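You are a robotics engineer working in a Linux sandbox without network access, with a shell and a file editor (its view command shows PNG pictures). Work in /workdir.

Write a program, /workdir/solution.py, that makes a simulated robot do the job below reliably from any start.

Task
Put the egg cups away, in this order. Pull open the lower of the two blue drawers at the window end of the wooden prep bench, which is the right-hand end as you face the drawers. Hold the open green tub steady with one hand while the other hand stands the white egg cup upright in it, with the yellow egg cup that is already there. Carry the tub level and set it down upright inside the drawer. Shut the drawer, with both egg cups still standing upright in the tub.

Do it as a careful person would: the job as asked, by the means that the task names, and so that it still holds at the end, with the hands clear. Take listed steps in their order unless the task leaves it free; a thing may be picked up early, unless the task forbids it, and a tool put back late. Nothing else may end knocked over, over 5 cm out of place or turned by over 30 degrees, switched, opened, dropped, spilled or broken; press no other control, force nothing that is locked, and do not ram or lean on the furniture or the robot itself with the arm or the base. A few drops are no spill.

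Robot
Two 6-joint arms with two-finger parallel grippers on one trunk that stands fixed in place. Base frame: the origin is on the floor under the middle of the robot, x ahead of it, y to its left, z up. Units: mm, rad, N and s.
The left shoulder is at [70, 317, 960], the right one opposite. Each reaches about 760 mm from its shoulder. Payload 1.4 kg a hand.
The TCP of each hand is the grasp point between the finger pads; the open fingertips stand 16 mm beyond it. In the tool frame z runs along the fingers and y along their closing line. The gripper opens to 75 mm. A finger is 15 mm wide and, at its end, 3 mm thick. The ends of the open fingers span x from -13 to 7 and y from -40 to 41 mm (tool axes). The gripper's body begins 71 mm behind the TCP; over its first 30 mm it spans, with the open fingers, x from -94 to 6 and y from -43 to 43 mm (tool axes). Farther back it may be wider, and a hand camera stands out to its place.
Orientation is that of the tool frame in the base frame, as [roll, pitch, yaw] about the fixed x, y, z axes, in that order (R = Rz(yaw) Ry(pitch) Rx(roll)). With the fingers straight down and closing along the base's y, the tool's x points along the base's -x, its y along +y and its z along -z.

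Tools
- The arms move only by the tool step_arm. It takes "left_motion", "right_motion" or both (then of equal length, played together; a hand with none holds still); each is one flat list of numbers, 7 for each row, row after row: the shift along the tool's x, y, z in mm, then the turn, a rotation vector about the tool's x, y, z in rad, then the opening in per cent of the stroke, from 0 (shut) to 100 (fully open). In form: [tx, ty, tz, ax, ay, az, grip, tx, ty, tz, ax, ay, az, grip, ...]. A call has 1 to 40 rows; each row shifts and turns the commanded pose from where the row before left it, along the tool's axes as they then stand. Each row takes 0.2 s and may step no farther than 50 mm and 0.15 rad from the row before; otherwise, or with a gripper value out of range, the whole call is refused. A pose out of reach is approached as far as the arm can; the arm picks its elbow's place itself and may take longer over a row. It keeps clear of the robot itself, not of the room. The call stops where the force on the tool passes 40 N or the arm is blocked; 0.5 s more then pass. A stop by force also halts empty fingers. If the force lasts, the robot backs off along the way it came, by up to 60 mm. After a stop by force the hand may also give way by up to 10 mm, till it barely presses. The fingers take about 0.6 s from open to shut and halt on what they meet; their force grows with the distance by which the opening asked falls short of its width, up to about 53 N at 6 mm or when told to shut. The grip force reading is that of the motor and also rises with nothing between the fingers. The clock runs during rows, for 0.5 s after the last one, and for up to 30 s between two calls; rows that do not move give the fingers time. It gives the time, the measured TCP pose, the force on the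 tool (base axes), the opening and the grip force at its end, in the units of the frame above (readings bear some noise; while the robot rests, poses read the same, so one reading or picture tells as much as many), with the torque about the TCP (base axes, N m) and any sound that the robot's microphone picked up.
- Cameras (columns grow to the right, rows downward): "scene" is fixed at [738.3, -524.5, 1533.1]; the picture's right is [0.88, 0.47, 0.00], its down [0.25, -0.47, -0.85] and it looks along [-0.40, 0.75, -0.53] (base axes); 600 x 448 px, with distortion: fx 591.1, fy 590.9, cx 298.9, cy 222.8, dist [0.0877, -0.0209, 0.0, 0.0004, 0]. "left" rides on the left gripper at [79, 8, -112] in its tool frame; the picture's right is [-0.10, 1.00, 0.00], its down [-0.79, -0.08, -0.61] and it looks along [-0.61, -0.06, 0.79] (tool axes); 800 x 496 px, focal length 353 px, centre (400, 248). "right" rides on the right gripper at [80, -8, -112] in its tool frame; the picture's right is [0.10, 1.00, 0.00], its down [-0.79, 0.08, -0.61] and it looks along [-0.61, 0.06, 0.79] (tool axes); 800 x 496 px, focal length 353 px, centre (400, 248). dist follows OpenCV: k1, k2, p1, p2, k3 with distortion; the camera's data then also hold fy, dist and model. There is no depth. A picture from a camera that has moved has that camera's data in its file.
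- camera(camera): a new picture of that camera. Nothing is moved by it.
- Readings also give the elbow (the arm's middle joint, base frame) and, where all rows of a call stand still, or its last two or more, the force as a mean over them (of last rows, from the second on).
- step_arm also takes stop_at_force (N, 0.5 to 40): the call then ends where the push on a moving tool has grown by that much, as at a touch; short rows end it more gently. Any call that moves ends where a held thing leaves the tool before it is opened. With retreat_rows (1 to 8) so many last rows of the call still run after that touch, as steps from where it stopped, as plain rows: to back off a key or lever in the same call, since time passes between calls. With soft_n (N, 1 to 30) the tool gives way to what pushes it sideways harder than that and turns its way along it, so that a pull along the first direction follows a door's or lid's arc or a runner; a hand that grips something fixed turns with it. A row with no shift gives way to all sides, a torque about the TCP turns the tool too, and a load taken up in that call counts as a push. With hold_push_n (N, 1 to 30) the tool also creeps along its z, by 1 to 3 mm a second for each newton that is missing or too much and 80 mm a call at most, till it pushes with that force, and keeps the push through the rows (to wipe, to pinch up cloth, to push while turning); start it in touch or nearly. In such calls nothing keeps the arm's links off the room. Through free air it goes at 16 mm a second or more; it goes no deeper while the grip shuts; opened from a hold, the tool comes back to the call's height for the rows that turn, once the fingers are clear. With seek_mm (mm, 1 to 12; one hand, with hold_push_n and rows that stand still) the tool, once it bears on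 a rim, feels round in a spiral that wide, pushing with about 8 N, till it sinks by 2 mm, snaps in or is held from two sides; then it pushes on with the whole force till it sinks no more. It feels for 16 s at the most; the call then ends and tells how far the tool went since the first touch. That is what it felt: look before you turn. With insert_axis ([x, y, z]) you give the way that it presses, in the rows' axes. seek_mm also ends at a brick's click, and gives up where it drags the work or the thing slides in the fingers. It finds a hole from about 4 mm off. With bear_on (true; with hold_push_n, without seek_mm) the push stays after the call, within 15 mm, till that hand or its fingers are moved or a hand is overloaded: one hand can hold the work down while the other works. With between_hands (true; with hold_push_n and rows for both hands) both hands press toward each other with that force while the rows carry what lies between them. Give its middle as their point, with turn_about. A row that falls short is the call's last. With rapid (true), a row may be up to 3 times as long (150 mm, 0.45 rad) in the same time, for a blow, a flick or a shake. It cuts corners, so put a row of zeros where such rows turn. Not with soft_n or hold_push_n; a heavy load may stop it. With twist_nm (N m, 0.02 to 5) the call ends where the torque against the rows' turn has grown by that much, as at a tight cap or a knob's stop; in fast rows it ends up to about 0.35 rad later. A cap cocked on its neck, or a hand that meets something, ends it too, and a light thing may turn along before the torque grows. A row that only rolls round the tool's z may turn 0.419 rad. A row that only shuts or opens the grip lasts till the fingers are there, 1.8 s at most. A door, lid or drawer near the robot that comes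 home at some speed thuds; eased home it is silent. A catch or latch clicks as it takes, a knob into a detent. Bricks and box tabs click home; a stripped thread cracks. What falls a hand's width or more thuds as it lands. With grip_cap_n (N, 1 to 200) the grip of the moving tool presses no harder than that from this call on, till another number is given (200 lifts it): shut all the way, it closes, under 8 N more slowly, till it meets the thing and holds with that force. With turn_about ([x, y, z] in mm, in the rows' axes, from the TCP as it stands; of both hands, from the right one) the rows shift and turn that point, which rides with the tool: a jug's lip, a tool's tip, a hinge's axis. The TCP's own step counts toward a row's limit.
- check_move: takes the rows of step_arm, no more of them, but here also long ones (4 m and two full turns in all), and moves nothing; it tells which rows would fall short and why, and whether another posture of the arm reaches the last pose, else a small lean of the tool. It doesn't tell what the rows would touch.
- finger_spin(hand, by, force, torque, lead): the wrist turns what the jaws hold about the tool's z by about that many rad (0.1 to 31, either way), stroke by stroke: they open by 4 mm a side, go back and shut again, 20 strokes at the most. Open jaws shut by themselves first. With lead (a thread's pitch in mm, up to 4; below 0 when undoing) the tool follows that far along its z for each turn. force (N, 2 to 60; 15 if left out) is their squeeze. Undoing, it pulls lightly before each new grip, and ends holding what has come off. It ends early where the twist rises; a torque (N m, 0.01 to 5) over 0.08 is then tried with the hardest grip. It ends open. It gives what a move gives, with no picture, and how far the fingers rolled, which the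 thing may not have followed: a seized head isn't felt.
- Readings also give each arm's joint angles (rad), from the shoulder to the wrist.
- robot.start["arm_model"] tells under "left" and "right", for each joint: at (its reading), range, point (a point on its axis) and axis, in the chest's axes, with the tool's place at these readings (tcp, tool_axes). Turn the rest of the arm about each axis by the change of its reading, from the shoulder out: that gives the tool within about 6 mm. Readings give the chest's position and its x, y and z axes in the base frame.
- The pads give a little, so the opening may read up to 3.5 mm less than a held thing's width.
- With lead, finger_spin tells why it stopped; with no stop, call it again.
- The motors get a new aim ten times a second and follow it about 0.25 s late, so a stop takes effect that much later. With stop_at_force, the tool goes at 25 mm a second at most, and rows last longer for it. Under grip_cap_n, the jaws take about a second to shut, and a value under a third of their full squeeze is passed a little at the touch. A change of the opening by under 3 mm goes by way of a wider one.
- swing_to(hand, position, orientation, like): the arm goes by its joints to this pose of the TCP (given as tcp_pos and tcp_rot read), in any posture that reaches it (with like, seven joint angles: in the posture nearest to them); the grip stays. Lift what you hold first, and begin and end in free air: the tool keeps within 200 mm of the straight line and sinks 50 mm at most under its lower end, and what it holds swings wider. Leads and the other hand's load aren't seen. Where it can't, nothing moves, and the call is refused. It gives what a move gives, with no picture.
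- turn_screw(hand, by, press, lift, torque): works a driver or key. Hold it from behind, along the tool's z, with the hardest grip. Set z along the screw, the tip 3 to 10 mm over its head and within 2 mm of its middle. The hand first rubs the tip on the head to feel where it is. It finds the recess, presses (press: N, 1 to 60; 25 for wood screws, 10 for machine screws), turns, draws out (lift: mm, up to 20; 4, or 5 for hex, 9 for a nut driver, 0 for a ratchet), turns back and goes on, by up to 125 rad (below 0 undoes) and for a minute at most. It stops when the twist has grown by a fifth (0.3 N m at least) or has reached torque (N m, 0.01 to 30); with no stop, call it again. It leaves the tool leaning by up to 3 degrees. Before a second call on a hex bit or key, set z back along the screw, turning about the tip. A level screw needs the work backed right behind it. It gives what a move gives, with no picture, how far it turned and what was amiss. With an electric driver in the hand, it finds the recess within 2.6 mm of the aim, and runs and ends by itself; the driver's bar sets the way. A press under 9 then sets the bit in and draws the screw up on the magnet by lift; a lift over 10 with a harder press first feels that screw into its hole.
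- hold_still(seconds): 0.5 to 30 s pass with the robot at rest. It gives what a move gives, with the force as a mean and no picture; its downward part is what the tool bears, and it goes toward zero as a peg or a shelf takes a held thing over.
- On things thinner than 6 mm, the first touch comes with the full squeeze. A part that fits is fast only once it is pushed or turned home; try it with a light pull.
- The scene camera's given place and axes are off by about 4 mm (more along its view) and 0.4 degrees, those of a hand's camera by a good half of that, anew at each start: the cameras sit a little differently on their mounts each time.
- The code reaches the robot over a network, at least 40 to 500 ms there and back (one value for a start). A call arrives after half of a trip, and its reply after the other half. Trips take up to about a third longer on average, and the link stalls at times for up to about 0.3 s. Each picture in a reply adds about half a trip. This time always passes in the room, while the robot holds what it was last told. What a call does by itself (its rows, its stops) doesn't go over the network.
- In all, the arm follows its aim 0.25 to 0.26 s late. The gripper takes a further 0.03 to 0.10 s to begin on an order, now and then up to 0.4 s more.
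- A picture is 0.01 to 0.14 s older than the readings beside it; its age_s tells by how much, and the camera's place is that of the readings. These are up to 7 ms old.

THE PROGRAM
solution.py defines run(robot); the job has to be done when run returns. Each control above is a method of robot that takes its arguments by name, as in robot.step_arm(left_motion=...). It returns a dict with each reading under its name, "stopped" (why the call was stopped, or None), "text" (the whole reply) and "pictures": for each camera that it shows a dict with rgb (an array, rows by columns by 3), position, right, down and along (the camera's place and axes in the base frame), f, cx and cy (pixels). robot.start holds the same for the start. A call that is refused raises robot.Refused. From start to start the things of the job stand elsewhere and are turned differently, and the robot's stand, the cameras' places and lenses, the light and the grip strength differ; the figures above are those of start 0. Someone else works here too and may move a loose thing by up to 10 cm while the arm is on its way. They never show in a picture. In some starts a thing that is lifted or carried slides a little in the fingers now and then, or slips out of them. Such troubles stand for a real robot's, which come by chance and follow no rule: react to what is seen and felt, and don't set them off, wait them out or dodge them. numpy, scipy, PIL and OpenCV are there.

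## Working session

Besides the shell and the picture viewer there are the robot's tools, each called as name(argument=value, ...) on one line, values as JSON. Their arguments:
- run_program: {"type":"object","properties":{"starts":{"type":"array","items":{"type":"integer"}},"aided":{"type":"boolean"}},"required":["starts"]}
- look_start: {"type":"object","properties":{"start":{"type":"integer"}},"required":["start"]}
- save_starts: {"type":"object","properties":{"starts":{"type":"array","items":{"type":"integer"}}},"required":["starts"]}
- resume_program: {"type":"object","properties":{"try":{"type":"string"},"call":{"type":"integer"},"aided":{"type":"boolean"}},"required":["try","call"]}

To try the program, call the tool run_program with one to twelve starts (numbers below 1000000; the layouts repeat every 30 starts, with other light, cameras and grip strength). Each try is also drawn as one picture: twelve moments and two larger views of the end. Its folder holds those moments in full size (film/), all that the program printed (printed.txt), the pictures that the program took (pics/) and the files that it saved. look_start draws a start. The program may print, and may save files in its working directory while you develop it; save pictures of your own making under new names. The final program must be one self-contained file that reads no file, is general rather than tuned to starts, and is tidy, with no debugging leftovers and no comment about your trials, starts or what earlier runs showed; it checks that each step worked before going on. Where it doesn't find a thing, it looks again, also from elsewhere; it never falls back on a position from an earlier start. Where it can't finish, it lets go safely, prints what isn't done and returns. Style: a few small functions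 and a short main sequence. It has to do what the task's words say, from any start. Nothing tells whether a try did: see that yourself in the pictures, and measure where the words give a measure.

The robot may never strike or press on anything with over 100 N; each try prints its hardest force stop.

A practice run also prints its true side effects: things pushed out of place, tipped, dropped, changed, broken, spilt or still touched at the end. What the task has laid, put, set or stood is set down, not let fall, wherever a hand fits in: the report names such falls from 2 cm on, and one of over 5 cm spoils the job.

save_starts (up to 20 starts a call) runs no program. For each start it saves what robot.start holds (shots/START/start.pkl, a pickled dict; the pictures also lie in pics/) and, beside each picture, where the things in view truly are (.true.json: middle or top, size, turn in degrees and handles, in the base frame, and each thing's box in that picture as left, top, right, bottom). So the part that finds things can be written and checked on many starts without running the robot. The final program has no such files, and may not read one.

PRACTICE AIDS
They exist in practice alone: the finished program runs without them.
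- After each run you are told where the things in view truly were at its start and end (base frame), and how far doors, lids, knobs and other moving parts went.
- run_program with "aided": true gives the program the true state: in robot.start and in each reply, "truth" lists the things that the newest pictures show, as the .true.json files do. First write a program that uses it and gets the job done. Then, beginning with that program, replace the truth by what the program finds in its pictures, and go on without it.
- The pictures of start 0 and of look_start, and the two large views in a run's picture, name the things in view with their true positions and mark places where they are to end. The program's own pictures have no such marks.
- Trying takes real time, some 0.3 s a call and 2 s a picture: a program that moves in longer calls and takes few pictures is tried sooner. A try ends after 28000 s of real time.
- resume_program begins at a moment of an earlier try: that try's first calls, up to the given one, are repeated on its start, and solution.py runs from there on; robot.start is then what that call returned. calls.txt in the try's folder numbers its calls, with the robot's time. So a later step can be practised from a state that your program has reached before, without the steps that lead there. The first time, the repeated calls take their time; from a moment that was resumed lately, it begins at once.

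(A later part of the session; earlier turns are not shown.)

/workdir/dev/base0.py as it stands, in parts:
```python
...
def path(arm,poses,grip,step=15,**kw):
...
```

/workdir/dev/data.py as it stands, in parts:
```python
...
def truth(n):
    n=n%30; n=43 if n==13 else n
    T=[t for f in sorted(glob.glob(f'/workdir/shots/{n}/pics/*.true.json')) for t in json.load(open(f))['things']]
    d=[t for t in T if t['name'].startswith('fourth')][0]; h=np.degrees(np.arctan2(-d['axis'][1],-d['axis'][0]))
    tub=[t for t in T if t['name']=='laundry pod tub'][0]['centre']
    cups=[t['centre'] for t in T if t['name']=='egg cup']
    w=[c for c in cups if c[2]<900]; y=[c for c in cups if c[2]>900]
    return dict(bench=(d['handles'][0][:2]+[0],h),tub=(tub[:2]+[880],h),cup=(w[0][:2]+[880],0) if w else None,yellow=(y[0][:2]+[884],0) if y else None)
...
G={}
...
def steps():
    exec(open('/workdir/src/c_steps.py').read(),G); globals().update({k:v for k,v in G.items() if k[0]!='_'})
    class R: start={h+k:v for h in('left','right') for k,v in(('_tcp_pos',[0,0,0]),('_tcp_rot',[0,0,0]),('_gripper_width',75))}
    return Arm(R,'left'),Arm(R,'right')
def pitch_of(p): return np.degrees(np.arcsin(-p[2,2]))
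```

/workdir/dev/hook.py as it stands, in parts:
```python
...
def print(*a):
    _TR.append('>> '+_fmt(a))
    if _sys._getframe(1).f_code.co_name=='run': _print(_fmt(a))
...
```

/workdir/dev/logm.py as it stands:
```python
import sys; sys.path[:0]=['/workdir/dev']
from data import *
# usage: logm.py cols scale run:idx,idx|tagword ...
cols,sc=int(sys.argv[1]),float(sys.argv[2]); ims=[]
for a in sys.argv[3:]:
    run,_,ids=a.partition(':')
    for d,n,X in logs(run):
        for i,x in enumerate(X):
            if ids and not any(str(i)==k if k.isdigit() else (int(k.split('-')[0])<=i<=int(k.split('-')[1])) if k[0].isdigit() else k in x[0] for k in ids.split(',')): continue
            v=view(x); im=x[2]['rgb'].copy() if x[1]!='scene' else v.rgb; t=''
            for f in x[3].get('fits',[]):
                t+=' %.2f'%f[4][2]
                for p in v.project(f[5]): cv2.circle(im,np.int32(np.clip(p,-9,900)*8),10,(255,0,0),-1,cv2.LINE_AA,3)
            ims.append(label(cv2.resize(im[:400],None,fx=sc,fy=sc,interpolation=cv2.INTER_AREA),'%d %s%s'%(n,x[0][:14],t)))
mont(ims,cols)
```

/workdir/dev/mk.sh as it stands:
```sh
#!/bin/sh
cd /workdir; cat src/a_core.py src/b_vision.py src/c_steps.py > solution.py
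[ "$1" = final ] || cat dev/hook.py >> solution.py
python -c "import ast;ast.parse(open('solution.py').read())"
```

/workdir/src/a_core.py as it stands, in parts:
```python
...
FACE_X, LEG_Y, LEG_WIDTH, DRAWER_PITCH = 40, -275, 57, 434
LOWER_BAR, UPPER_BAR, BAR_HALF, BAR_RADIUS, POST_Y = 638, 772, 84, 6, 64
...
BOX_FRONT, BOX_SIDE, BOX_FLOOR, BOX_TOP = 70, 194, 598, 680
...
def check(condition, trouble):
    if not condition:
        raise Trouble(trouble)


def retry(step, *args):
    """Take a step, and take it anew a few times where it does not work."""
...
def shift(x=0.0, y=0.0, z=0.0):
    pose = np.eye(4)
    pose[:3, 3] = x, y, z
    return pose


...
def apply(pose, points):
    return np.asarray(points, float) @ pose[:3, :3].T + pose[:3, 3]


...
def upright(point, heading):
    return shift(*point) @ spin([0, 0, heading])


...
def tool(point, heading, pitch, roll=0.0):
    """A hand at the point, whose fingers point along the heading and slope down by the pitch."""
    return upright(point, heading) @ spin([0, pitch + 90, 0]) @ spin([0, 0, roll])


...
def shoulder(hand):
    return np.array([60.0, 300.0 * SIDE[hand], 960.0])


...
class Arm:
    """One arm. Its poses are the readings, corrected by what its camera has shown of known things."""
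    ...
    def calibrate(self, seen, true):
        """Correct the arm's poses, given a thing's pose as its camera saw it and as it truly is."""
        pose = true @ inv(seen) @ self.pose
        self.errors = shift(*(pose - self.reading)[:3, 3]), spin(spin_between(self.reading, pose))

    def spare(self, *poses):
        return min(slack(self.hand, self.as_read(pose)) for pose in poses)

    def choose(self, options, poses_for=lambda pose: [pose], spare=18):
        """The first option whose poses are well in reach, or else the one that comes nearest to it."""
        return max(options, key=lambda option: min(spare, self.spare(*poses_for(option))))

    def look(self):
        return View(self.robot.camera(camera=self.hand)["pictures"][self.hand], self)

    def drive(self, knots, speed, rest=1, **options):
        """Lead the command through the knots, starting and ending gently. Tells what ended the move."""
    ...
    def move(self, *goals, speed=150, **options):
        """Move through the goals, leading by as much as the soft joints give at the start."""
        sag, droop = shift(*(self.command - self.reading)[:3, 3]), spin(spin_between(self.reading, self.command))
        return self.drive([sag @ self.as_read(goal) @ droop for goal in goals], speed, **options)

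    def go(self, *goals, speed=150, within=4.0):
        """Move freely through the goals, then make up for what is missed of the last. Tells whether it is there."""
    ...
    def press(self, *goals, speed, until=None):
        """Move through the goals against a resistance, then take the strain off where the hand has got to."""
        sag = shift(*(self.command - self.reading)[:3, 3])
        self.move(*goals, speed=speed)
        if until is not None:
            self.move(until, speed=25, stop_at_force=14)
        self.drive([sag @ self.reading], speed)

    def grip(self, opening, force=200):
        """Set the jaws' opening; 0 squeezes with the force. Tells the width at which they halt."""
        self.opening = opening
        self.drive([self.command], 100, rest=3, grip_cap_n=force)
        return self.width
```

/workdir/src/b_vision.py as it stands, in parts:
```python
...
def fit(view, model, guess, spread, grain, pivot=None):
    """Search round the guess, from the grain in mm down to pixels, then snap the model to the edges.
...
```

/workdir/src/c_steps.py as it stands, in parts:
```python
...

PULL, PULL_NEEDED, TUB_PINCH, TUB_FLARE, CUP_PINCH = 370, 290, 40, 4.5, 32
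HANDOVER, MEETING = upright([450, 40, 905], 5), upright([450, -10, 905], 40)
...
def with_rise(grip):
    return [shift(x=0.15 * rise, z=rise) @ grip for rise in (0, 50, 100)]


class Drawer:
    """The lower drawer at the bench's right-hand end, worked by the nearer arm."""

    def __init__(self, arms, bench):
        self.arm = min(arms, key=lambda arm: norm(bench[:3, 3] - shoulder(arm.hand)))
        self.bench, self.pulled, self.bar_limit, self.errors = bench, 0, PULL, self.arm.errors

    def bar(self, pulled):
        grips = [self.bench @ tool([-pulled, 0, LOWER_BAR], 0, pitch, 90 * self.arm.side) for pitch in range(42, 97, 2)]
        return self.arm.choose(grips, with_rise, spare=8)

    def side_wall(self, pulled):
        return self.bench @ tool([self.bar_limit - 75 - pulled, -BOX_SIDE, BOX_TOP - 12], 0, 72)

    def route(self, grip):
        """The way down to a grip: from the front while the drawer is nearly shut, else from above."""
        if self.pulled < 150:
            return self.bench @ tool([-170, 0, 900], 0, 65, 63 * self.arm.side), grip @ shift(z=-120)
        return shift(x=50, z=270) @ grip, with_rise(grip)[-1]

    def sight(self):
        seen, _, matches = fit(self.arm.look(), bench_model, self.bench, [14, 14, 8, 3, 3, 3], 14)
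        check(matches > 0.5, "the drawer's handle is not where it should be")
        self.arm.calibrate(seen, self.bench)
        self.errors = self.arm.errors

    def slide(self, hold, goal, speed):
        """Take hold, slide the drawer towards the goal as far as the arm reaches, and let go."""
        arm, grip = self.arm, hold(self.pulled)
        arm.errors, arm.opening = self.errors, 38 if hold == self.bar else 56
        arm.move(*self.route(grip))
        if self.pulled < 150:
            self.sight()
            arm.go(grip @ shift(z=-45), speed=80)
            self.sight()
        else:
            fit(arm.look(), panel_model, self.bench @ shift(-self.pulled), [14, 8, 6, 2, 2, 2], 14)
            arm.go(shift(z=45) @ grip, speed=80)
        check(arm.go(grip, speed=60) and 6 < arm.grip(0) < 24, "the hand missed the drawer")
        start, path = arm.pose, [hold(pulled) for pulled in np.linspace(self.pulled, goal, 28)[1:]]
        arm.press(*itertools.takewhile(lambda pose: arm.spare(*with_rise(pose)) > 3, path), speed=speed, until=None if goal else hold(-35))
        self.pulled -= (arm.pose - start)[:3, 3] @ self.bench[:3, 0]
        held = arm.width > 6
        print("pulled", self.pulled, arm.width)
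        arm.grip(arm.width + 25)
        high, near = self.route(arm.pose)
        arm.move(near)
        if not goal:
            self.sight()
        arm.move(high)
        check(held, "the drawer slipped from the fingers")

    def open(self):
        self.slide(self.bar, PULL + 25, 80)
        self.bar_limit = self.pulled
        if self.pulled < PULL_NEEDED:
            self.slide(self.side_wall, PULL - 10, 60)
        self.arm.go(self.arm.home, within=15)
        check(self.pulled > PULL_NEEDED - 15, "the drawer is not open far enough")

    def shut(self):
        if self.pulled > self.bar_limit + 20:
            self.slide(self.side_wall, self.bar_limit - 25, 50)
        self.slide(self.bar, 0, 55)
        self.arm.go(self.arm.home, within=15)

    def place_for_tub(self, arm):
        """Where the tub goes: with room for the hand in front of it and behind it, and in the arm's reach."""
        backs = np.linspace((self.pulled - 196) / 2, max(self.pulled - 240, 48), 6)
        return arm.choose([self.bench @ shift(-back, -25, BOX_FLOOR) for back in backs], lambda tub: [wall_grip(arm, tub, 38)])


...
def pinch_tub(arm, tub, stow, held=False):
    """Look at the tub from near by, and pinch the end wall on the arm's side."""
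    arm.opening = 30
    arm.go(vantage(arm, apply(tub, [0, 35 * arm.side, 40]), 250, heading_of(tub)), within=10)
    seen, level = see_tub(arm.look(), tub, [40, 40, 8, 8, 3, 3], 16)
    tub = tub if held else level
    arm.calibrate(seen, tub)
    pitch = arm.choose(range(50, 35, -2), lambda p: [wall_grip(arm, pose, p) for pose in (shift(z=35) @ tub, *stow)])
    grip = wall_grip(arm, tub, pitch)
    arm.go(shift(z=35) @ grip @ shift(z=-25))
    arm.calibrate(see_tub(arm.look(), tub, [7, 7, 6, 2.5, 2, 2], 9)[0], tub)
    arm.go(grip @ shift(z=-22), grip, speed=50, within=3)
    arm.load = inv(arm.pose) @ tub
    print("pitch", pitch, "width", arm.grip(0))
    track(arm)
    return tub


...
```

```bash
cd /workdir && python - <<'E'
import sys; sys.path[:0]=['/workdir/dev']
from data import *
L,Rr=steps(); wr=G['with_rise']
for n in(1,17,10,4,0,5,11,13,14):
    B=upright(*truth(n)['bench']); d=G['Drawer']((L,Rr),B); a=d.arm; o=[]
    for v in(-150,-100,-45,0):
      for pit in(84,88):
        ok=[p for p in range(150,420,5) if a.spare(*wr(g:=B@tool([55-p,v,682],0,pit,90*a.side)),shift(x=50,z=270)@g)>3]
        o.append('%d/%d:%d-%d'%(v,pit,ok[0],ok[-1]) if ok else '-')
    print(n,*o)
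E
```

```text
1 -150/84:150-305 -150/88:150-320 -100/84:150-305 -100/88:150-320 -45/84:150-305 -45/88:150-320 0/84:150-305 0/88:150-320
17 -150/84:150-305 -150/88:150-320 -100/84:150-305 -100/88:150-320 -45/84:150-305 -45/88:150-320 0/84:155-305 0/88:185-320
10 -150/84:150-355 -150/88:150-370 -100/84:150-355 -100/88:150-370 -45/84:150-355 -45/88:150-370 0/84:150-355 0/88:170-370
4 -150/84:150-355 -150/88:150-370 -100/84:150-355 -100/88:170-370 -45/84:170-355 -45/88:200-370 0/84:205-355 0/88:235-370
0 - - -100/84:365-395 - -45/84:170-415 -45/88:200-415 0/84:150-385 0/88:150-395
5 - - -100/84:315-345 - -45/84:150-385 -45/88:150-390 0/84:150-340 0/88:150-345
11 - - - - -45/84:310-415 -45/88:355-415 0/84:175-415 0/88:210-415
13 -150/84:360-400 - -100/84:180-415 -100/88:210-415 -45/84:150-385 -45/88:150-390 0/84:150-340 0/88:150-345
14 -150/84:310-350 - -100/84:150-385 -100/88:160-395 -45/84:150-330 -45/88:150-340 0/84:150-285 0/88:150-295
```

```bash
cd /workdir && for r in 011_start1 011_start2 011_start0; do grep -B4 -E '>> pulled -?[0-9]\.' runs/$r/trace.txt | cut -c1-200 | sed 's/press<slide<shut//'; grep -o 'heard: [a-z]*' runs/$r/trace.txt; grep -m1 'grip<slide<open' runs/$r/trace.txt; done
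```

```text
  #95 195.0 r grip<slide<shut [ 247 -134  635] lag [2.5 1.1 0.2] w 11.2  stops so far: 2
  #96 202.4 r  [ 484 -136  632] lag [-5.1 10.2 -2.6] w 11.0  stops so far: 2
  #97 204.4 r  [ 496 -135  632] lag [-36.   21.6  -5.5] w 11.0 stopped in row 7 (right hand): the force on the tool changed by as much as was asked; the commanded pose now lies on the 
  #98 205.3 r  [ 496 -135  632] lag [2.3 1.1 0.1] w 11.0  stops so far: 2
>> pulled -2.81 11.00
heard: click
  #10 21.7 r grip<slide<open [ 492 -144  636] lag [1.2 1.5 3.2] w 11.2 
  #76 181.5 r grip<slide<shut [251 -98 629] lag [-0.1  0.9  1.7] w 10.7 
  #77 190.4 r  [538 -99 625] lag [-9.  -0.2 -4.5] w 10.4  the right forearm leant on something, up to 10 N
  #78 192.8 r  [552 -99 625] lag [-39.3  -1.2 -10.6] w 10.4 stopped in row 8 (right hand): the force on the tool changed by as much as was asked; the commanded pose now lies on the row
  #79 194.0 r  [552 -99 625] lag [-0.1  0.7  1.6] w 10.4 
>> pulled -4.30 10.40
heard: click
  #11 27.8 r grip<slide<open [546 -97 630] lag [0.5 1.8 4.2] w 11.5 
  #96 229.3 l  [400 252 641] lag [-8.5 -2.4  2.7] w 11.9 
  #97 232.8 l  [482 336 643] lag [-10.1  -0.3   4.7] w 11.9 
  #98 235.0 l  [488 343 643] lag [-38.3 -19.    5.8] w 11.9 stopped in row 7 (left hand): the force on the tool changed by as much as was asked; the commanded pose now lies on the row'
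  #99 236.2 l  [488 343 643] lag [-0.   0.4  3.8] w 11.9 
>> pulled 3.96 11.90
heard: click
  #10 26.0 l grip<slide<open [494 336 643] lag [ 0.2 -1.1  3.9] w 11.8 
```

```bash
cd /workdir && cp solution.py dev/last_solution.py && python - <<'E'
import sys; sys.path[:0]=['/workdir/dev']
base=open('src/a_core.py').read()+open('src/b_vision.py').read()+open('src/c_steps.py').read()
open('solution.py','w').write(base+'''
def run(robot):
    a=Arm(robot,"right"); a.opening=0
    B=upright([548,-98,-9],0); d=Drawer((a,),B)
    for p in range(280,-1,-20):
        r0=a.robot.step_arm
        out={}
        class S:
            def step_arm(s,**k): out.update(r0(**k)); return out
        a.robot=S(); a.move(d.bar(p),speed=55) if p==280 else a.drive([d.bar(p)],55); a.robot=robot
        t=[l for l in out['text'].split('\\n') if 'leant' in l]
        print(p,np.round(out['right_tcp_pos']),np.round(out['right_elbow']),np.round(out['right_joint angles'],2),t)
        if t: robot.camera(camera="scene")
''')
E
```

```text
(no output)
```

resume_program(try="runs/011_start2", call=76)

```text
start 2: the program ran to its end; ended at 211 s after 17 calls; force stops 0; side effects: table drawer8 is still touched; picture: runs/012_start2/film.png
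truly, at the start (base frame, mm): fourth lower bench drawer from the left middle [762.0, -101.0, 619.0], slid to 0.0 (shut 0.0, open 405.0); egg cup middle [638.0, 166.0, 898.0], turned -106.0 degrees; laundry pod tub middle [620.0, -80.0, 907.0], turned 90.0 degrees; pod tub top [620.0, -80.0, 884.0], turned 90.0 degrees; egg cup middle [635.0, -105.0, 902.0], turned 90.0 degrees; third upper bench drawer from the left middle [763.0, 333.0, 754.0], slid to 0.0 (shut 0.0, open 405.0); fourth upper bench drawer from the left middle [763.0, -101.0, 754.0], slid to 0.0 (shut 0.0, open 405.0)
truly, at the end (base frame, mm): fourth lower bench drawer from the left middle [753.0, -101.0, 619.0], slid to 9.3 (shut 0.0, open 405.0); laundry pod tub middle [798.0, -113.0, 625.0], turned 91.0 degrees; fourth upper bench drawer from the left middle [763.0, -101.0, 754.0], slid to -0.0 (shut 0.0, open 405.0); water measure middle [860.0, 6.0, 918.0], turned 90.0 degrees; coffee pot middle [820.0, -30.0, 325.0], turned 180.0 degrees
truly, parts that move: fourth lower bench drawer from the left slides from 0 (shut) to 405 (open) mm: 0 at the start, 0 to 287 on the way, 9.3 at the end; third upper bench drawer from the left slides from 0 (shut) to 405 (open) mm: 0 at the start, 0 to 0 on the way, 0 at the end; fourth upper bench drawer from the left slides from 0 (shut) to 405 (open) mm: 0 at the start, 0 to 0 on the way, -0 at the end
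280 [254. -98. 629.] [ 192. -104. 1113.] [ 0.98  0.95  0.    2.21 -0.12  1.72 -0.55] []
260 [271. -98. 628.] [ 195. -104. 1110.] [ 0.97  0.97  0.    2.22 -0.22  1.8  -0.56] []
240 [296. -98. 626.] [ 198.  -99. 1103.] [ 0.98  1.02  0.    2.23 -0.36  1.93 -0.59] []
220 [318. -98. 625.] [ 204.  -94. 1086.] [ 0.97  1.07  0.    2.23 -0.52  2.03 -0.64] ['the right forearm leant on something, up to 7 N']
200 [338. -98. 624.] [ 207.  -86. 1072.] [ 0.96  1.13  0.    2.22 -0.66  2.12 -0.7 ] ['the right forearm leant on something, up to 6 N']
180 [358. -97. 624.] [ 217.  -85. 1055.] [ 0.94  1.2   0.    2.19 -0.8   2.19 -0.77] []
160 [378. -97. 624.] [ 229.  -92. 1055.] [ 0.89  1.21  0.    2.14 -0.81  2.17 -0.83] []
140 [399. -97. 624.] [ 238. -101. 1052.] [ 0.84  1.22  0.    2.09 -0.8   2.14 -0.88] []
120 [419. -98. 624.] [ 248. -105. 1046.] [ 0.8   1.23  0.    2.04 -0.78  2.12 -0.92] []
100 [439. -98. 624.] [ 255. -116. 1047.] [ 0.76  1.24  0.    1.98 -0.74  2.09 -0.96] []
80 [460. -98. 624.] [ 263. -122. 1043.] [ 0.72  1.25  0.    1.92 -0.71  2.07 -0.99] []
60 [481. -98. 624.] [ 269. -129. 1038.] [ 0.68  1.27  0.    1.84 -0.67  2.05 -1.02] []
40 [501. -98. 624.] [ 278. -133. 1031.] [ 0.65  1.29  0.    1.77 -0.63  2.03 -1.05] []
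20 [522. -98. 624.] [ 284. -140. 1026.] [ 0.62  1.31  0.    1.68 -0.58  2.01 -1.07] []
0 [544. -98. 625.] [ 288. -145. 1019.] [ 0.6   1.34  0.    1.59 -0.52  1.99 -1.1 ] []
```

```bash
cd /workdir && python - <<'E'
s=open('src/c_steps.py').read()
i=s.index('class Drawer'); j=s.index('    def place_for_tub')
s=s[:i]+'''class Drawer:
    """The lower drawer at the bench's right-hand end, worked by the nearer arm."""

    def __init__(self, arms, bench):
        self.arm = min(arms, key=lambda arm: norm(bench[:3, 3] - shoulder(arm.hand)))
        self.bench, self.pulled, self.bar_limit, self.errors, self.lost = bench, 0, PULL, self.arm.errors, False

    def grip_at(self, point, pitches):
        grips = [self.bench @ tool(point, 0, pitch, 90 * self.arm.side) for pitch in pitches]
        return self.arm.choose(grips, with_rise, spare=32)

    def bar(self, pulled):
        return self.grip_at([-pulled, 0, LOWER_BAR], range(42, int(np.clip(43 + pulled / 3, 43, 95)), 2))

    def panel(self, pulled):
        return self.grip_at([(FACE_X + BOX_FRONT) / 2 - pulled, -45, BOX_TOP + 2], range(86, 97, 2))

    def route(self, grip):
        """The way down to a grip: from the front while the drawer is nearly shut, else from above."""
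        if self.pulled < 150:
            return self.bench @ tool([-170, 0, 900], 0, 65, 63 * self.arm.side), grip @ shift(z=-120)
        return shift(x=50, z=270) @ grip, with_rise(grip)[-1]

    def sight(self):
        """Correct the arm's poses by the look of the bench's front."""
        seen, _, matches = fit(self.arm.look(), bench_model, self.bench, [14, 14, 8, 3, 3, 3], 14)
        check(matches > 0.45, "the drawer's handle is not where it should be")
        self.arm.calibrate(seen, self.bench)
        self.errors = self.arm.errors

    def measure(self):
        """See how far the drawer is out, after the hand has lost it."""
        seen, _, matches = fit(self.arm.look(), panel_model, self.bench @ shift(-self.pulled), [50, 8, 5, 1, 1.5, 1.5], 18)
        check(matches > 0.5, "the drawer's front was not found")
        self.pulled = -(inv(self.bench) @ seen)[0, 3]

    def take_hold(self, hold):
        arm = self.arm
        arm.errors, arm.opening = self.errors, 38 if hold == self.bar else 62
        arm.move(*self.route(hold(self.pulled)))
        if self.pulled < 150:
            self.sight()
        elif self.lost:
            self.measure()
        self.lost, grip = True, hold(self.pulled)
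        arm.go(grip @ shift(z=-45), speed=80)
        if self.pulled < 150:
            self.sight()
        check(arm.go(grip, speed=60) and 6 < arm.grip(0) < 36, "the hand missed the drawer")

    def slide(self, hold, goal, speed):
        """Take hold, slide the drawer towards the goal as far as the arm reaches, let go and draw back."""
        arm, opening = self.arm, 37 if hold == self.bar else 56
        try:
            self.take_hold(hold)
            start, path = arm.pose, [hold(pulled) for pulled in np.linspace(self.pulled, goal, 28)[1:]]
            path = itertools.takewhile(lambda pose: arm.spare(*with_rise(pose)) > 4, path)
            arm.press(*path, speed=speed, until=None if goal else hold(-35))
            self.pulled -= (arm.pose - start)[:3, 3] @ self.bench[:3, 0]
            print("pulled", self.pulled, arm.width)
            check(arm.width > 6, "the drawer slipped from the fingers")
            self.lost = False
        finally:
            arm.grip(opening)
            arm.move(*self.route(arm.pose)[::-1])

    def open(self):
        retry(self.slide, self.bar, PULL, 80)
        self.bar_limit = self.pulled
        if self.pulled < PULL - 70:
            retry(self.slide, self.panel, PULL, 60)
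        self.arm.go(self.arm.home, within=15)
        check(self.pulled > PULL_NEEDED, "the drawer is not open far enough")

    def shut(self):
        if self.pulled > self.bar_limit + 10:
            retry(self.slide, self.panel, self.bar_limit - 30, 55)
        retry(self.slide, self.bar, 0, 55)
        self.arm.go(self.arm.home, within=15)

'''+s[j:]
s=s.replace("370, 290, 40, 4.5, 32","395, 275, 40, 4.5, 32")
s=s.replace("apply(tub, [0, 35 * arm.side, 40]), 250","apply(tub, [0, 55 * arm.side, 40]), 250")
open('src/c_steps.py','w').write(s)
E
cat > dev/z12.py <<'E'
import sys; sys.path[:0]=['/workdir/dev']
from data import *
L,Rr=steps(); wr=G['with_rise']
for n in(1,17,2,10,7,29,0,5,11,13,14):
    B=upright(*truth(n)['bench']); d=G['Drawer']((L,Rr),B); p=0
    while p<395 and d.arm.spare(*wr(d.bar(p+5)))>4: p+=5
    q=p-50
    while q<395 and d.arm.spare(*wr(d.panel(q+5)))>4: q+=5
    print(n,p,q,[(round(pitch_of(d.bar(k))),round(d.arm.spare(*wr(d.bar(k))))) for k in range(0,p,50)])
E
python dev/z12.py; sh dev/mk.sh
cat > dev/sum.py <<'E'
import sys,glob,re
# compact summary of runs
for d in sorted(glob.glob('/workdir/runs/'+sys.argv[1])):
    try: T=open(d+'/trace.txt').read().split('\n')
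    except FileNotFoundError: continue
    o=[]; ev=[]
    for l in T:
        if m:=re.match(r'\s+fit (\w+)_model q (\S+)',l): o.append(m[1][0]+('y' if 'in_tub' in m[1] else '')+m[2][2:].replace('00','++') if m[2][0]=='1' else m[1][0]+('y' if 'in_tub' in m[1] else '')+m[2][2:])
        elif l.startswith('>> pulled'): o.append('P'+l.split()[2].split('.')[0])
        elif l.startswith('>> spot'): o.append('s'+l.split()[-1][2:])
        elif l.startswith('>> pitch'): o.append('p'+l.split()[2])
        elif l.startswith('>> cups'): o.append(re.sub(r'\s+',' ',re.sub(r'\.\d*','',' '.join(re.findall(r'\[[^]]*\]',l)))))
        elif l.startswith(('>> Try','>> Not')): o.append('<<'+l[3:]+'>>')
        n=l.split()[0] if l.strip() else ''
        if 'leant' in l: ev.append(n+' '+re.search(r'the (\w+ \w+) leant on something, up to (\d+)',l).expand(r'\1 leant \2'))
        if 'out of reach' in l: ev.append(n+' short:'+l.split()[3].split('<')[-2 if '<' in l.split()[3] else 0]+':'+re.search(r'\(row \d+: ([^;]*)',l)[1][-22:])
        if 'stopped in' in l and 'as was asked' not in l: ev.append(n+' STOP '+l.split()[3])
        if m:=re.search(r'heard: (\w+)',l):
            ev.append(n+' '+m[1])
    tl=[max(map(int,re.findall(r'lau\[[^]]*\] t(\d+)',l))) for l in T if 'lau[' in l]; tc=[max(map(int,re.findall(r'egg\[[^]]*\] t(\d+)',l))) for l in T if 'egg[' in l]
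    print(d.split('/')[-1],' '.join(o),'| tilt',max(tl,default=-1),max(tc,default=-1),'|','; '.join(ev[:8]))
E
```

```text
1 280 335 [(42, 121), (42, 75), (44, 35), (60, 35), (76, 33), (86, 36)]
17 280 335 [(42, 126), (42, 85), (42, 41), (58, 33), (76, 34), (86, 36)]
2 330 385 [(42, 121), (42, 126), (42, 81), (42, 36), (60, 37), (76, 34), (86, 36)]
10 330 385 [(42, 145), (42, 121), (42, 75), (44, 35), (60, 35), (76, 33), (86, 36)]
7 380 395 [(42, 82), (42, 121), (42, 126), (42, 81), (42, 36), (60, 37), (76, 34), (86, 36)]
29 380 395 [(42, 105), (42, 145), (42, 121), (42, 75), (44, 35), (60, 35), (76, 33), (86, 36)]
0 360 395 [(42, 128), (42, 116), (42, 105), (42, 94), (42, 59), (54, 33), (82, 32), (86, 14)]
5 310 395 [(42, 116), (42, 105), (42, 94), (42, 60), (54, 34), (82, 33), (86, 14)]
11 395 395 [(42, 121), (42, 111), (42, 102), (42, 96), (42, 93), (42, 59), (54, 33), (82, 32)]
13 310 395 [(42, 137), (42, 123), (42, 94), (42, 60), (54, 34), (82, 33), (86, 14)]
14 260 355 [(42, 122), (42, 93), (42, 59), (54, 33), (82, 32), (86, 13)]
```

run_program(starts=[14,43,9,4,29,5,11,20], aided=true)

```text
start 14: the program ran to its end; ended at 262 s after 117 calls; force stops 0; side effects: none; picture: runs/013_start14/film.png
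truly, at the start (base frame, mm): fourth lower bench drawer from the left middle [575.0, 503.0, 619.0], slid to 0.0 (shut 0.0, open 405.0); egg cup middle [477.0, 556.0, 898.0], turned -39.0 degrees; laundry pod tub middle [460.0, 417.0, 907.0], turned 135.0 degrees; pod tub top [460.0, 417.0, 884.0], turned 135.0 degrees; third upper bench drawer from the left middle [268.0, 810.0, 754.0], slid to 0.0 (shut 0.0, open 405.0); egg cup middle [488.0, 410.0, 902.0], turned 135.0 degrees; egg middle [451.0, 758.0, 913.0], turned -39.0 degrees; egg middle [500.0, 708.0, 913.0], turned -37.0 degrees; third lower bench drawer from the left middle [268.0, 810.0, 619.0], slid to -0.0 (shut 0.0, open 405.0); orange half middle [378.0, 884.0, 911.0], turned 135.0 degrees; egg middle [490.0, 797.0, 913.0], turned -30.0 degrees; egg tray middle [516.0, 771.0, 888.0], turned 135.0 degrees; water measure middle [569.0, 648.0, 918.0], turned 135.0 degrees; egg middle [539.0, 748.0, 913.0], turned -41.0 degrees; orange half middle [309.0, 952.0, 911.0], turned 135.0 degrees; fourth upper bench drawer from the left middle [575.0, 503.0, 754.0], slid to 0.0 (shut 0.0, open 405.0)
truly, at the end (base frame, mm): fourth lower bench drawer from the left middle [574.0, 502.0, 619.0], slid to 1.5 (shut 0.0, open 405.0); egg cup middle [594.0, 527.0, 620.0], turned -106.0 degrees; laundry pod tub middle [620.0, 502.0, 625.0], turned 135.0 degrees
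truly, parts that move: fourth lower bench drawer from the left slides from 0 (shut) to 405 (open) mm: 0 at the start, 0 to 326.3 on the way, 1.5 at the end; third upper bench drawer from the left slides from 0 (shut) to 405 (open) mm: 0 at the start, 0 to 0 on the way, 0 at the end; third lower bench drawer from the left slides from 0 (shut) to 405 (open) mm: -0 at the start, -0 to -0 on the way, -0 at the end; fourth upper bench drawer from the left slides from 0 (shut) to 405 (open) mm: 0 at the start, 0 to 0 on the way, 0 at the end

start 43: the program ran to its end; ended at 249 s after 113 calls; force stops 0; side effects: none; picture: runs/013_start43/film.png
truly, at the start (base frame, mm): fourth lower bench drawer from the left middle [610.0, 538.0, 619.0], slid to 0.0 (shut 0.0, open 405.0); egg cup middle [486.0, 626.0, 898.0], turned 172.0 degrees; laundry pod tub middle [495.0, 453.0, 907.0], turned 135.0 degrees; pod tub top [495.0, 453.0, 884.0], turned 135.0 degrees; egg cup middle [524.0, 446.0, 902.0], turned 135.0 degrees; third upper bench drawer from the left middle [304.0, 845.0, 754.0], slid to 0.0 (shut 0.0, open 405.0); egg middle [486.0, 793.0, 913.0], turned -39.0 degrees; egg middle [536.0, 744.0, 913.0], turned -37.0 degrees; third lower bench drawer from the left middle [303.0, 845.0, 619.0], slid to -0.0 (shut 0.0, open 405.0)
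truly, at the end (base frame, mm): fourth lower bench drawer from the left middle [610.0, 538.0, 619.0], slid to 0.3 (shut 0.0, open 405.0); egg cup middle [629.0, 570.0, 620.0], turned 110.0 degrees; laundry pod tub middle [659.0, 544.0, 625.0], turned 138.0 degrees
truly, parts that move: fourth lower bench drawer from the left slides from 0 (shut) to 405 (open) mm: 0 at the start, 0 to 352 on the way, 0.3 at the end; third upper bench drawer from the left slides from 0 (shut) to 405 (open) mm: 0 at the start, 0 to 0 on the way, 0 at the end; third lower bench drawer from the left slides from 0 (shut) to 405 (open) mm: -0 at the start, -0 to -0 on the way, -0 at the end; fourth upper bench drawer from the left slides from 0 (shut) to 405 (open) mm: 0 at the start, 0 to 0 on the way, 0 at the end

start 9: the program ran to its end; ended at 250 s after 123 calls; force stops 0; side effects: none; picture: runs/013_start9/film.png
truly, at the start (base frame, mm): fourth lower bench drawer from the left middle [712.0, -101.0, 619.0], slid to 0.0 (shut 0.0, open 405.0); egg cup middle [601.0, 160.0, 898.0], turned -116.0 degrees; laundry pod tub middle [570.0, -80.0, 907.0], turned 90.0 degrees; egg cup middle [585.0, -105.0, 902.0], turned 90.0 degrees; third upper bench drawer from the left middle [713.0, 333.0, 754.0], slid to 0.0 (shut 0.0, open 405.0); fourth upper bench drawer from the left middle [713.0, -101.0, 754.0], slid to 0.0 (shut 0.0, open 405.0); third lower bench drawer from the left middle [712.0, 333.0, 619.0], slid to -0.0 (shut 0.0, open 405.0); egg middle [805.0, 167.0, 913.0], turned -84.0 degrees; orange half middle [842.0, 308.0, 911.0], turned 90.0 degrees
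truly, at the end (base frame, mm): fourth lower bench drawer from the left middle [712.0, -101.0, 619.0], slid to 0.5 (shut 0.0, open 405.0); egg cup middle [740.0, -72.0, 620.0], turned 179.0 degrees; laundry pod tub middle [738.0, -113.0, 625.0], turned 90.0 degrees
truly, parts that move: fourth lower bench drawer from the left slides from 0 (shut) to 405 (open) mm: 0 at the start, 0 to 301.3 on the way, 0.5 at the end; third upper bench drawer from the left slides from 0 (shut) to 405 (open) mm: 0 at the start, 0 to 0 on the way, 0 at the end; fourth upper bench drawer from the left slides from 0 (shut) to 405 (open) mm: 0 at the start, 0 to 0 on the way, 0 at the end; third lower bench drawer from the left slides from 0 (shut) to 405 (open) mm: -0 at the start, -0 to -0 on the way, -0 at the end

start 4: the program ran to its end; ended at 141 s after 65 calls; force stops 0; side effects: pod tub is still touched; picture: runs/013_start4/film.png
truly, at the start (base frame, mm): fourth lower bench drawer from the left middle [762.0, -51.0, 619.0], slid to 0.0 (shut 0.0, open 405.0); egg cup middle [579.0, 291.0, 898.0], turned -85.0 degrees; laundry pod tub middle [620.0, -30.0, 907.0], turned 90.0 degrees; pod tub top [620.0, -30.0, 884.0], turned 90.0 degrees; egg cup middle [635.0, -55.0, 902.0], turned 90.0 degrees; third upper bench drawer from the left middle [763.0, 383.0, 754.0], slid to 0.0 (shut 0.0, open 405.0)
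truly, at the end (base frame, mm): fourth lower bench drawer from the left middle [421.0, -51.0, 619.0], slid to 341.5 (shut 0.0, open 405.0); egg cup middle [579.0, 291.0, 898.0], turned -85.0 degrees; laundry pod tub middle [462.0, -2.0, 936.0], turned 130.0 degrees; fourth lower bench drawer from the left top [477.0, -51.0, 598.0], turned -90.0 degrees; egg cup middle [490.0, -12.0, 931.0], turned 130.0 degrees; fourth upper bench drawer from the left middle [763.0, -51.0, 754.0], slid to 0.0 (shut 0.0, open 405.0); water measure middle [860.0, 56.0, 918.0], turned 90.0 degrees; egg middle [855.0, 217.0, 913.0], turned -84.0 degrees; orange half middle [892.0, 358.0, 911.0], turned 90.0 degrees; third upper bench drawer from the left middle [763.0, 383.0, 754.0], slid to 0.0 (shut 0.0, open 405.0); egg middle [855.0, 147.0, 913.0], turned -82.0 degrees; small plate middle [915.0, -90.0, 889.0], turned 90.0 degrees; orange half middle [892.0, 455.0, 911.0], turned 90.0 degrees; egg middle [909.0, 217.0, 913.0], turned -75.0 degrees; juice glass middle [870.0, 571.0, 928.0], turned 90.0 degrees; small board middle [930.0, 410.0, 887.0], turned 90.0 degrees
truly, parts that move: fourth lower bench drawer from the left slides from 0 (shut) to 405 (open) mm: 0 at the start, 0 to 341.5 on the way, 341.5 at the end; third upper bench drawer from the left slides from 0 (shut) to 405 (open) mm: 0 at the start, 0 to 0 on the way, 0 at the end; fourth upper bench drawer from the left slides from 0 (shut) to 405 (open) mm: 0 at the start, 0 to 0 on the way, 0 at the end
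Not done: the white egg cup was not found

start 29: the program ran to its end; ended at 224 s after 99 calls; force stops 0; side effects: none; picture: runs/013_start29/film.png
truly, at the start (base frame, mm): fourth lower bench drawer from the left middle [812.0, -151.0, 619.0], slid to 0.0 (shut 0.0, open 405.0); egg cup middle [648.0, 78.0, 898.0], turned 73.0 degrees; laundry pod tub middle [670.0, -130.0, 907.0], turned 90.0 degrees; pod tub top [670.0, -130.0, 884.0], turned 90.0 degrees; egg cup middle [685.0, -155.0, 902.0], turned 90.0 degrees; third upper bench drawer from the left middle [813.0, 283.0, 754.0], slid to 0.0 (shut 0.0, open 405.0)
truly, at the end (base frame, mm): fourth lower bench drawer from the left middle [812.0, -151.0, 619.0], slid to 0.4 (shut 0.0, open 405.0); egg cup middle [889.0, -129.0, 620.0], turned 17.0 degrees; laundry pod tub middle [890.0, -167.0, 625.0], turned 91.0 degrees
truly, parts that move: fourth lower bench drawer from the left slides from 0 (shut) to 405 (open) mm: 0 at the start, 0 to 356.5 on the way, 0.4 at the end; third upper bench drawer from the left slides from 0 (shut) to 405 (open) mm: 0 at the start, 0 to 0 on the way, 0 at the end; fourth upper bench drawer from the left slides from 0 (shut) to 405 (open) mm: 0 at the start, 0 to 0 on the way, 0 at the end

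start 5: the program ran to its end; ended at 303 s after 114 calls; force stops 0; side effects: none; picture: runs/013_start5/film.png
truly, at the start (base frame, mm): fourth lower bench drawer from the left middle [610.0, 467.0, 619.0], slid to 0.0 (shut 0.0, open 405.0); egg cup middle [447.0, 564.0, 898.0], turned 121.0 degrees; laundry pod tub middle [495.0, 382.0, 907.0], turned 135.0 degrees; pod tub top [495.0, 382.0, 884.0], turned 135.0 degrees; third upper bench drawer from the left middle [304.0, 775.0, 754.0], slid to 0.0 (shut 0.0, open 405.0); egg middle [486.0, 723.0, 913.0], turned -39.0 degrees; third lower bench drawer from the left middle [303.0, 774.0, 619.0], slid to -0.0 (shut 0.0, open 405.0); orange half middle [413.0, 849.0, 911.0], turned 135.0 degrees; egg middle [536.0, 673.0, 913.0], turned -37.0 degrees; egg cup middle [523.0, 375.0, 902.0], turned 135.0 degrees; orange half middle [344.0, 917.0, 911.0], turned 135.0 degrees; egg middle [525.0, 761.0, 913.0], turned -30.0 degrees; egg tray middle [552.0, 735.0, 888.0], turned 135.0 degrees; small board middle [403.0, 912.0, 887.0], turned 135.0 degrees; juice glass middle [247.0, 984.0, 928.0], turned 135.0 degrees
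truly, at the end (base frame, mm): fourth lower bench drawer from the left middle [610.0, 467.0, 619.0], slid to 0.1 (shut 0.0, open 405.0); egg cup middle [659.0, 506.0, 620.0], turned 55.0 degrees; laundry pod tub middle [681.0, 485.0, 625.0], turned 134.0 degrees; water measure middle [604.0, 612.0, 918.0], turned 135.0 degrees; egg middle [536.0, 673.0, 913.0], turned -37.0 degrees; fourth upper bench drawer from the left middle [611.0, 468.0, 754.0], slid to 0.0 (shut 0.0, open 405.0); egg middle [486.0, 723.0, 913.0], turned -39.0 degrees
truly, parts that move: fourth lower bench drawer from the left slides from 0 (shut) to 405 (open) mm: 0 at the start, 0 to 363.7 on the way, 0.1 at the end; third upper bench drawer from the left slides from 0 (shut) to 405 (open) mm: 0 at the start, 0 to 0 on the way, 0 at the end; third lower bench drawer from the left slides from 0 (shut) to 405 (open) mm: -0 at the start, -0 to -0 on the way, -0 at the end; fourth upper bench drawer from the left slides from 0 (shut) to 405 (open) mm: 0 at the start, 0 to 0 on the way, 0 at the end

start 11: the program ran to its end; ended at 224 s after 98 calls; force stops 0; side effects: none; picture: runs/013_start11/film.png
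truly, at the start (base frame, mm): fourth lower bench drawer from the left middle [681.0, 467.0, 619.0], slid to 0.0 (shut 0.0, open 405.0); egg cup middle [458.0, 583.0, 898.0], turned 92.0 degrees; laundry pod tub middle [566.0, 382.0, 907.0], turned 135.0 degrees; pod tub top [566.0, 382.0, 884.0], turned 135.0 degrees; third upper bench drawer from the left middle [374.0, 775.0, 754.0], slid to 0.0 (shut 0.0, open 405.0); third lower bench drawer from the left middle [374.0, 774.0, 619.0], slid to -0.0 (shut 0.0, open 405.0); egg middle [557.0, 723.0, 913.0], turned -39.0 degrees; orange half middle [484.0, 849.0, 911.0], turned 135.0 degrees
truly, at the end (base frame, mm): fourth lower bench drawer from the left middle [681.0, 467.0, 619.0], slid to 0.1 (shut 0.0, open 405.0); egg cup middle [711.0, 503.0, 620.0], turned 22.0 degrees; laundry pod tub middle [736.0, 476.0, 625.0], turned 132.0 degrees
truly, parts that move: fourth lower bench drawer from the left slides from 0 (shut) to 405 (open) mm: 0 at the start, 0 to 364.6 on the way, 0.1 at the end; third upper bench drawer from the left slides from 0 (shut) to 405 (open) mm: 0 at the start, 0 to 0 on the way, 0 at the end; third lower bench drawer from the left slides from 0 (shut) to 405 (open) mm: -0 at the start, -0 to -0 on the way, -0 at the end; fourth upper bench drawer from the left slides from 0 (shut) to 405 (open) mm: 0 at the start, 0 to 0 on the way, 0 at the end

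start 20: the program ran to its end; ended at 130 s after 69 calls; force stops 0; side effects: pod tub is still touched; picture: runs/013_start20/film.png
truly, at the start (base frame, mm): fourth lower bench drawer from the left middle [762.0, -151.0, 619.0], slid to 0.0 (shut 0.0, open 405.0); egg cup middle [690.0, 78.0, 898.0], turned -122.0 degrees; laundry pod tub middle [620.0, -130.0, 907.0], turned 90.0 degrees; pod tub top [620.0, -130.0, 884.0], turned 90.0 degrees; egg cup middle [635.0, -155.0, 902.0], turned 90.0 degrees; third upper bench drawer from the left middle [763.0, 283.0, 754.0], slid to 0.0 (shut 0.0, open 405.0); fourth upper bench drawer from the left middle [763.0, -151.0, 754.0], slid to 0.0 (shut 0.0, open 405.0)
truly, at the end (base frame, mm): fourth lower bench drawer from the left middle [420.0, -151.0, 619.0], slid to 342.5 (shut 0.0, open 405.0); egg cup middle [690.0, 78.0, 898.0], turned -122.0 degrees; laundry pod tub middle [452.0, -15.0, 933.0], turned 129.0 degrees; fourth lower bench drawer from the left top [475.0, -151.0, 598.0], turned -90.0 degrees; egg cup middle [479.0, -25.0, 929.0], turned 129.0 degrees; egg middle [855.0, 47.0, 913.0], turned -82.0 degrees; egg middle [855.0, 117.0, 913.0], turned -84.0 degrees; water measure middle [860.0, -44.0, 918.0], turned 90.0 degrees; egg middle [910.0, 47.0, 913.0], turned -86.0 degrees; egg middle [909.0, 117.0, 913.0], turned -75.0 degrees; egg tray middle [910.0, 80.0, 888.0], turned 90.0 degrees; orange half middle [892.0, 258.0, 911.0], turned 90.0 degrees; egg middle [964.0, 47.0, 913.0], turned -71.0 degrees; egg middle [964.0, 117.0, 913.0], turned -71.0 degrees; third upper bench drawer from the left middle [763.0, 283.0, 754.0], slid to 0.0 (shut 0.0, open 405.0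); fourth upper bench drawer from the left middle [763.0, -151.0, 754.0], slid to 0.0 (shut 0.0, open 405.0)
truly, parts that move: fourth lower bench drawer from the left slides from 0 (shut) to 405 (open) mm: 0 at the start, 0 to 342.5 on the way, 342.5 at the end; third upper bench drawer from the left slides from 0 (shut) to 405 (open) mm: 0 at the start, 0 to 0 on the way, 0 at the end; fourth upper bench drawer from the left slides from 0 (shut) to 405 (open) mm: 0 at the start, 0 to 0 on the way, 0 at the end
Not done: the white egg cup is not where it was
```

```bash
cd /workdir; python dev/sum.py '013*' | cut -c1-520; python dev/logm.py 4 0.42 '013_start4:10-13' '013_start20:10-13' '013_start9:11-14' '013_start29:9-12'
```

```text
013_start11 b89 b99 b86 b91 P366 t94 t++ t++ p50 t80 t85 t83 t90 t89 p36 t68 t58 s80 s80 c79 s75 c81 t58 t81 t85 t85 t91 cy93 cy99 [ 14 -24 4] [-1 37 4] t55 t93 t96 cy97 cy99 [ 13 -25 4] [-2 36 4] P-1 | tilt 1 2 | #94 click
013_start14 b82 b93 b85 b88 P235 P330 t++ t++ t96 p50 t84 t83 t88 t92 t93 p44 t90 t91 s72 s78 c86 s73 c87 t91 t82 t85 t87 t93 cy94 cy97 [ 14 -24 4] [-1 36 4] t95 t93 t99 cy++ cy99 [ 13 -24 4] [-2 36 4] P234 P18 | tilt 1 2 | #113 click
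013_start20 b88 b91 b88 b74 P279 P339 t++ t++ t++ p50 t88 t88 t83 s70 s66 c85 s28 <<Trying again: the white egg cup is not where it was>> s73 s63 c86 s29 <<Trying again: the white egg cup is not where it was>> s72 s62 c84 s32 <<Trying again: the white egg cup is not where it was>> s75 s58 c85 s30 <<Not done: the white egg cup is not where it was>> | tilt 1 1 | 
013_start29 b96 b98 b87 b78 P314 P357 t++ t99 t++ p44 t94 t97 t34 s63 s63 c84 s47 c94 t37 t96 t86 t81 t96 cy++ cy97 [ 16 -23 4] [ 0 39 4] t57 t50 t++ cy++ cy++ [ 15 -24 3] [-1 38 4] P296 P2 | tilt 2 2 | #95 click
013_start4 b88 b86 b87 b77 P291 P340 t++ t++ t94 p50 t87 t87 t80 s14 s13 s18 <<Trying again: the white egg cup was not found>> s14 s13 s16 <<Trying again: the white egg cup was not found>> s15 s14 s18 <<Trying again: the white egg cup was not found>> s14 s14 s16 <<Not done: the white egg cup was not found>> | tilt 1 1 | 
013_start43 b82 b97 b75 b84 P284 P366 t95 t99 t++ p50 t82 t85 t88 t91 t91 p36 t64 t64 s80 s80 c80 s80 c86 t63 t83 t85 t90 t92 cy94 cy97 [ 14 -24 4] [-1 39 4] t62 t59 t99 cy++ cy++ [ 13 -25 4] [-2 39 4] P281 P11 | tilt 4 7 | #109 click
013_start5 b88 b97 b84 b88 P306 P362 t97 t++ t98 p50 t89 t90 t90 t88 t88 p48 t85 t84 s80 s78 c87 s70 c83 t83 t83 t85 t87 t93 cy94 cy99 [ 14 -25 4] [-0 31 4] t87 t86 t96 cy97 cy99 [ 14 -26 4] [-1 29 4] P293 P15 | tilt 4 6 | #110 click
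013_start9 b84 b86 b87 b81 P251 P305 t++ t97 t93 p50 t89 t89 t88 s69 s65 c67 s24 <<Trying again: the white egg cup is not where it was>> s22 s20 s58 s27 c70 s24 <<Trying again: the white egg cup is not where it was>> s22 s15 s43 s65 c70 s54 c67 t86 t77 t84 t83 t91 cy94 cy96 [ 15 -25 4] [ 1 40 4] t82 t92 t96 cy++ cy99 [ 14 -26 4] [ 0 39 4] P251 P11 | tilt 2 2 | #119 click
```

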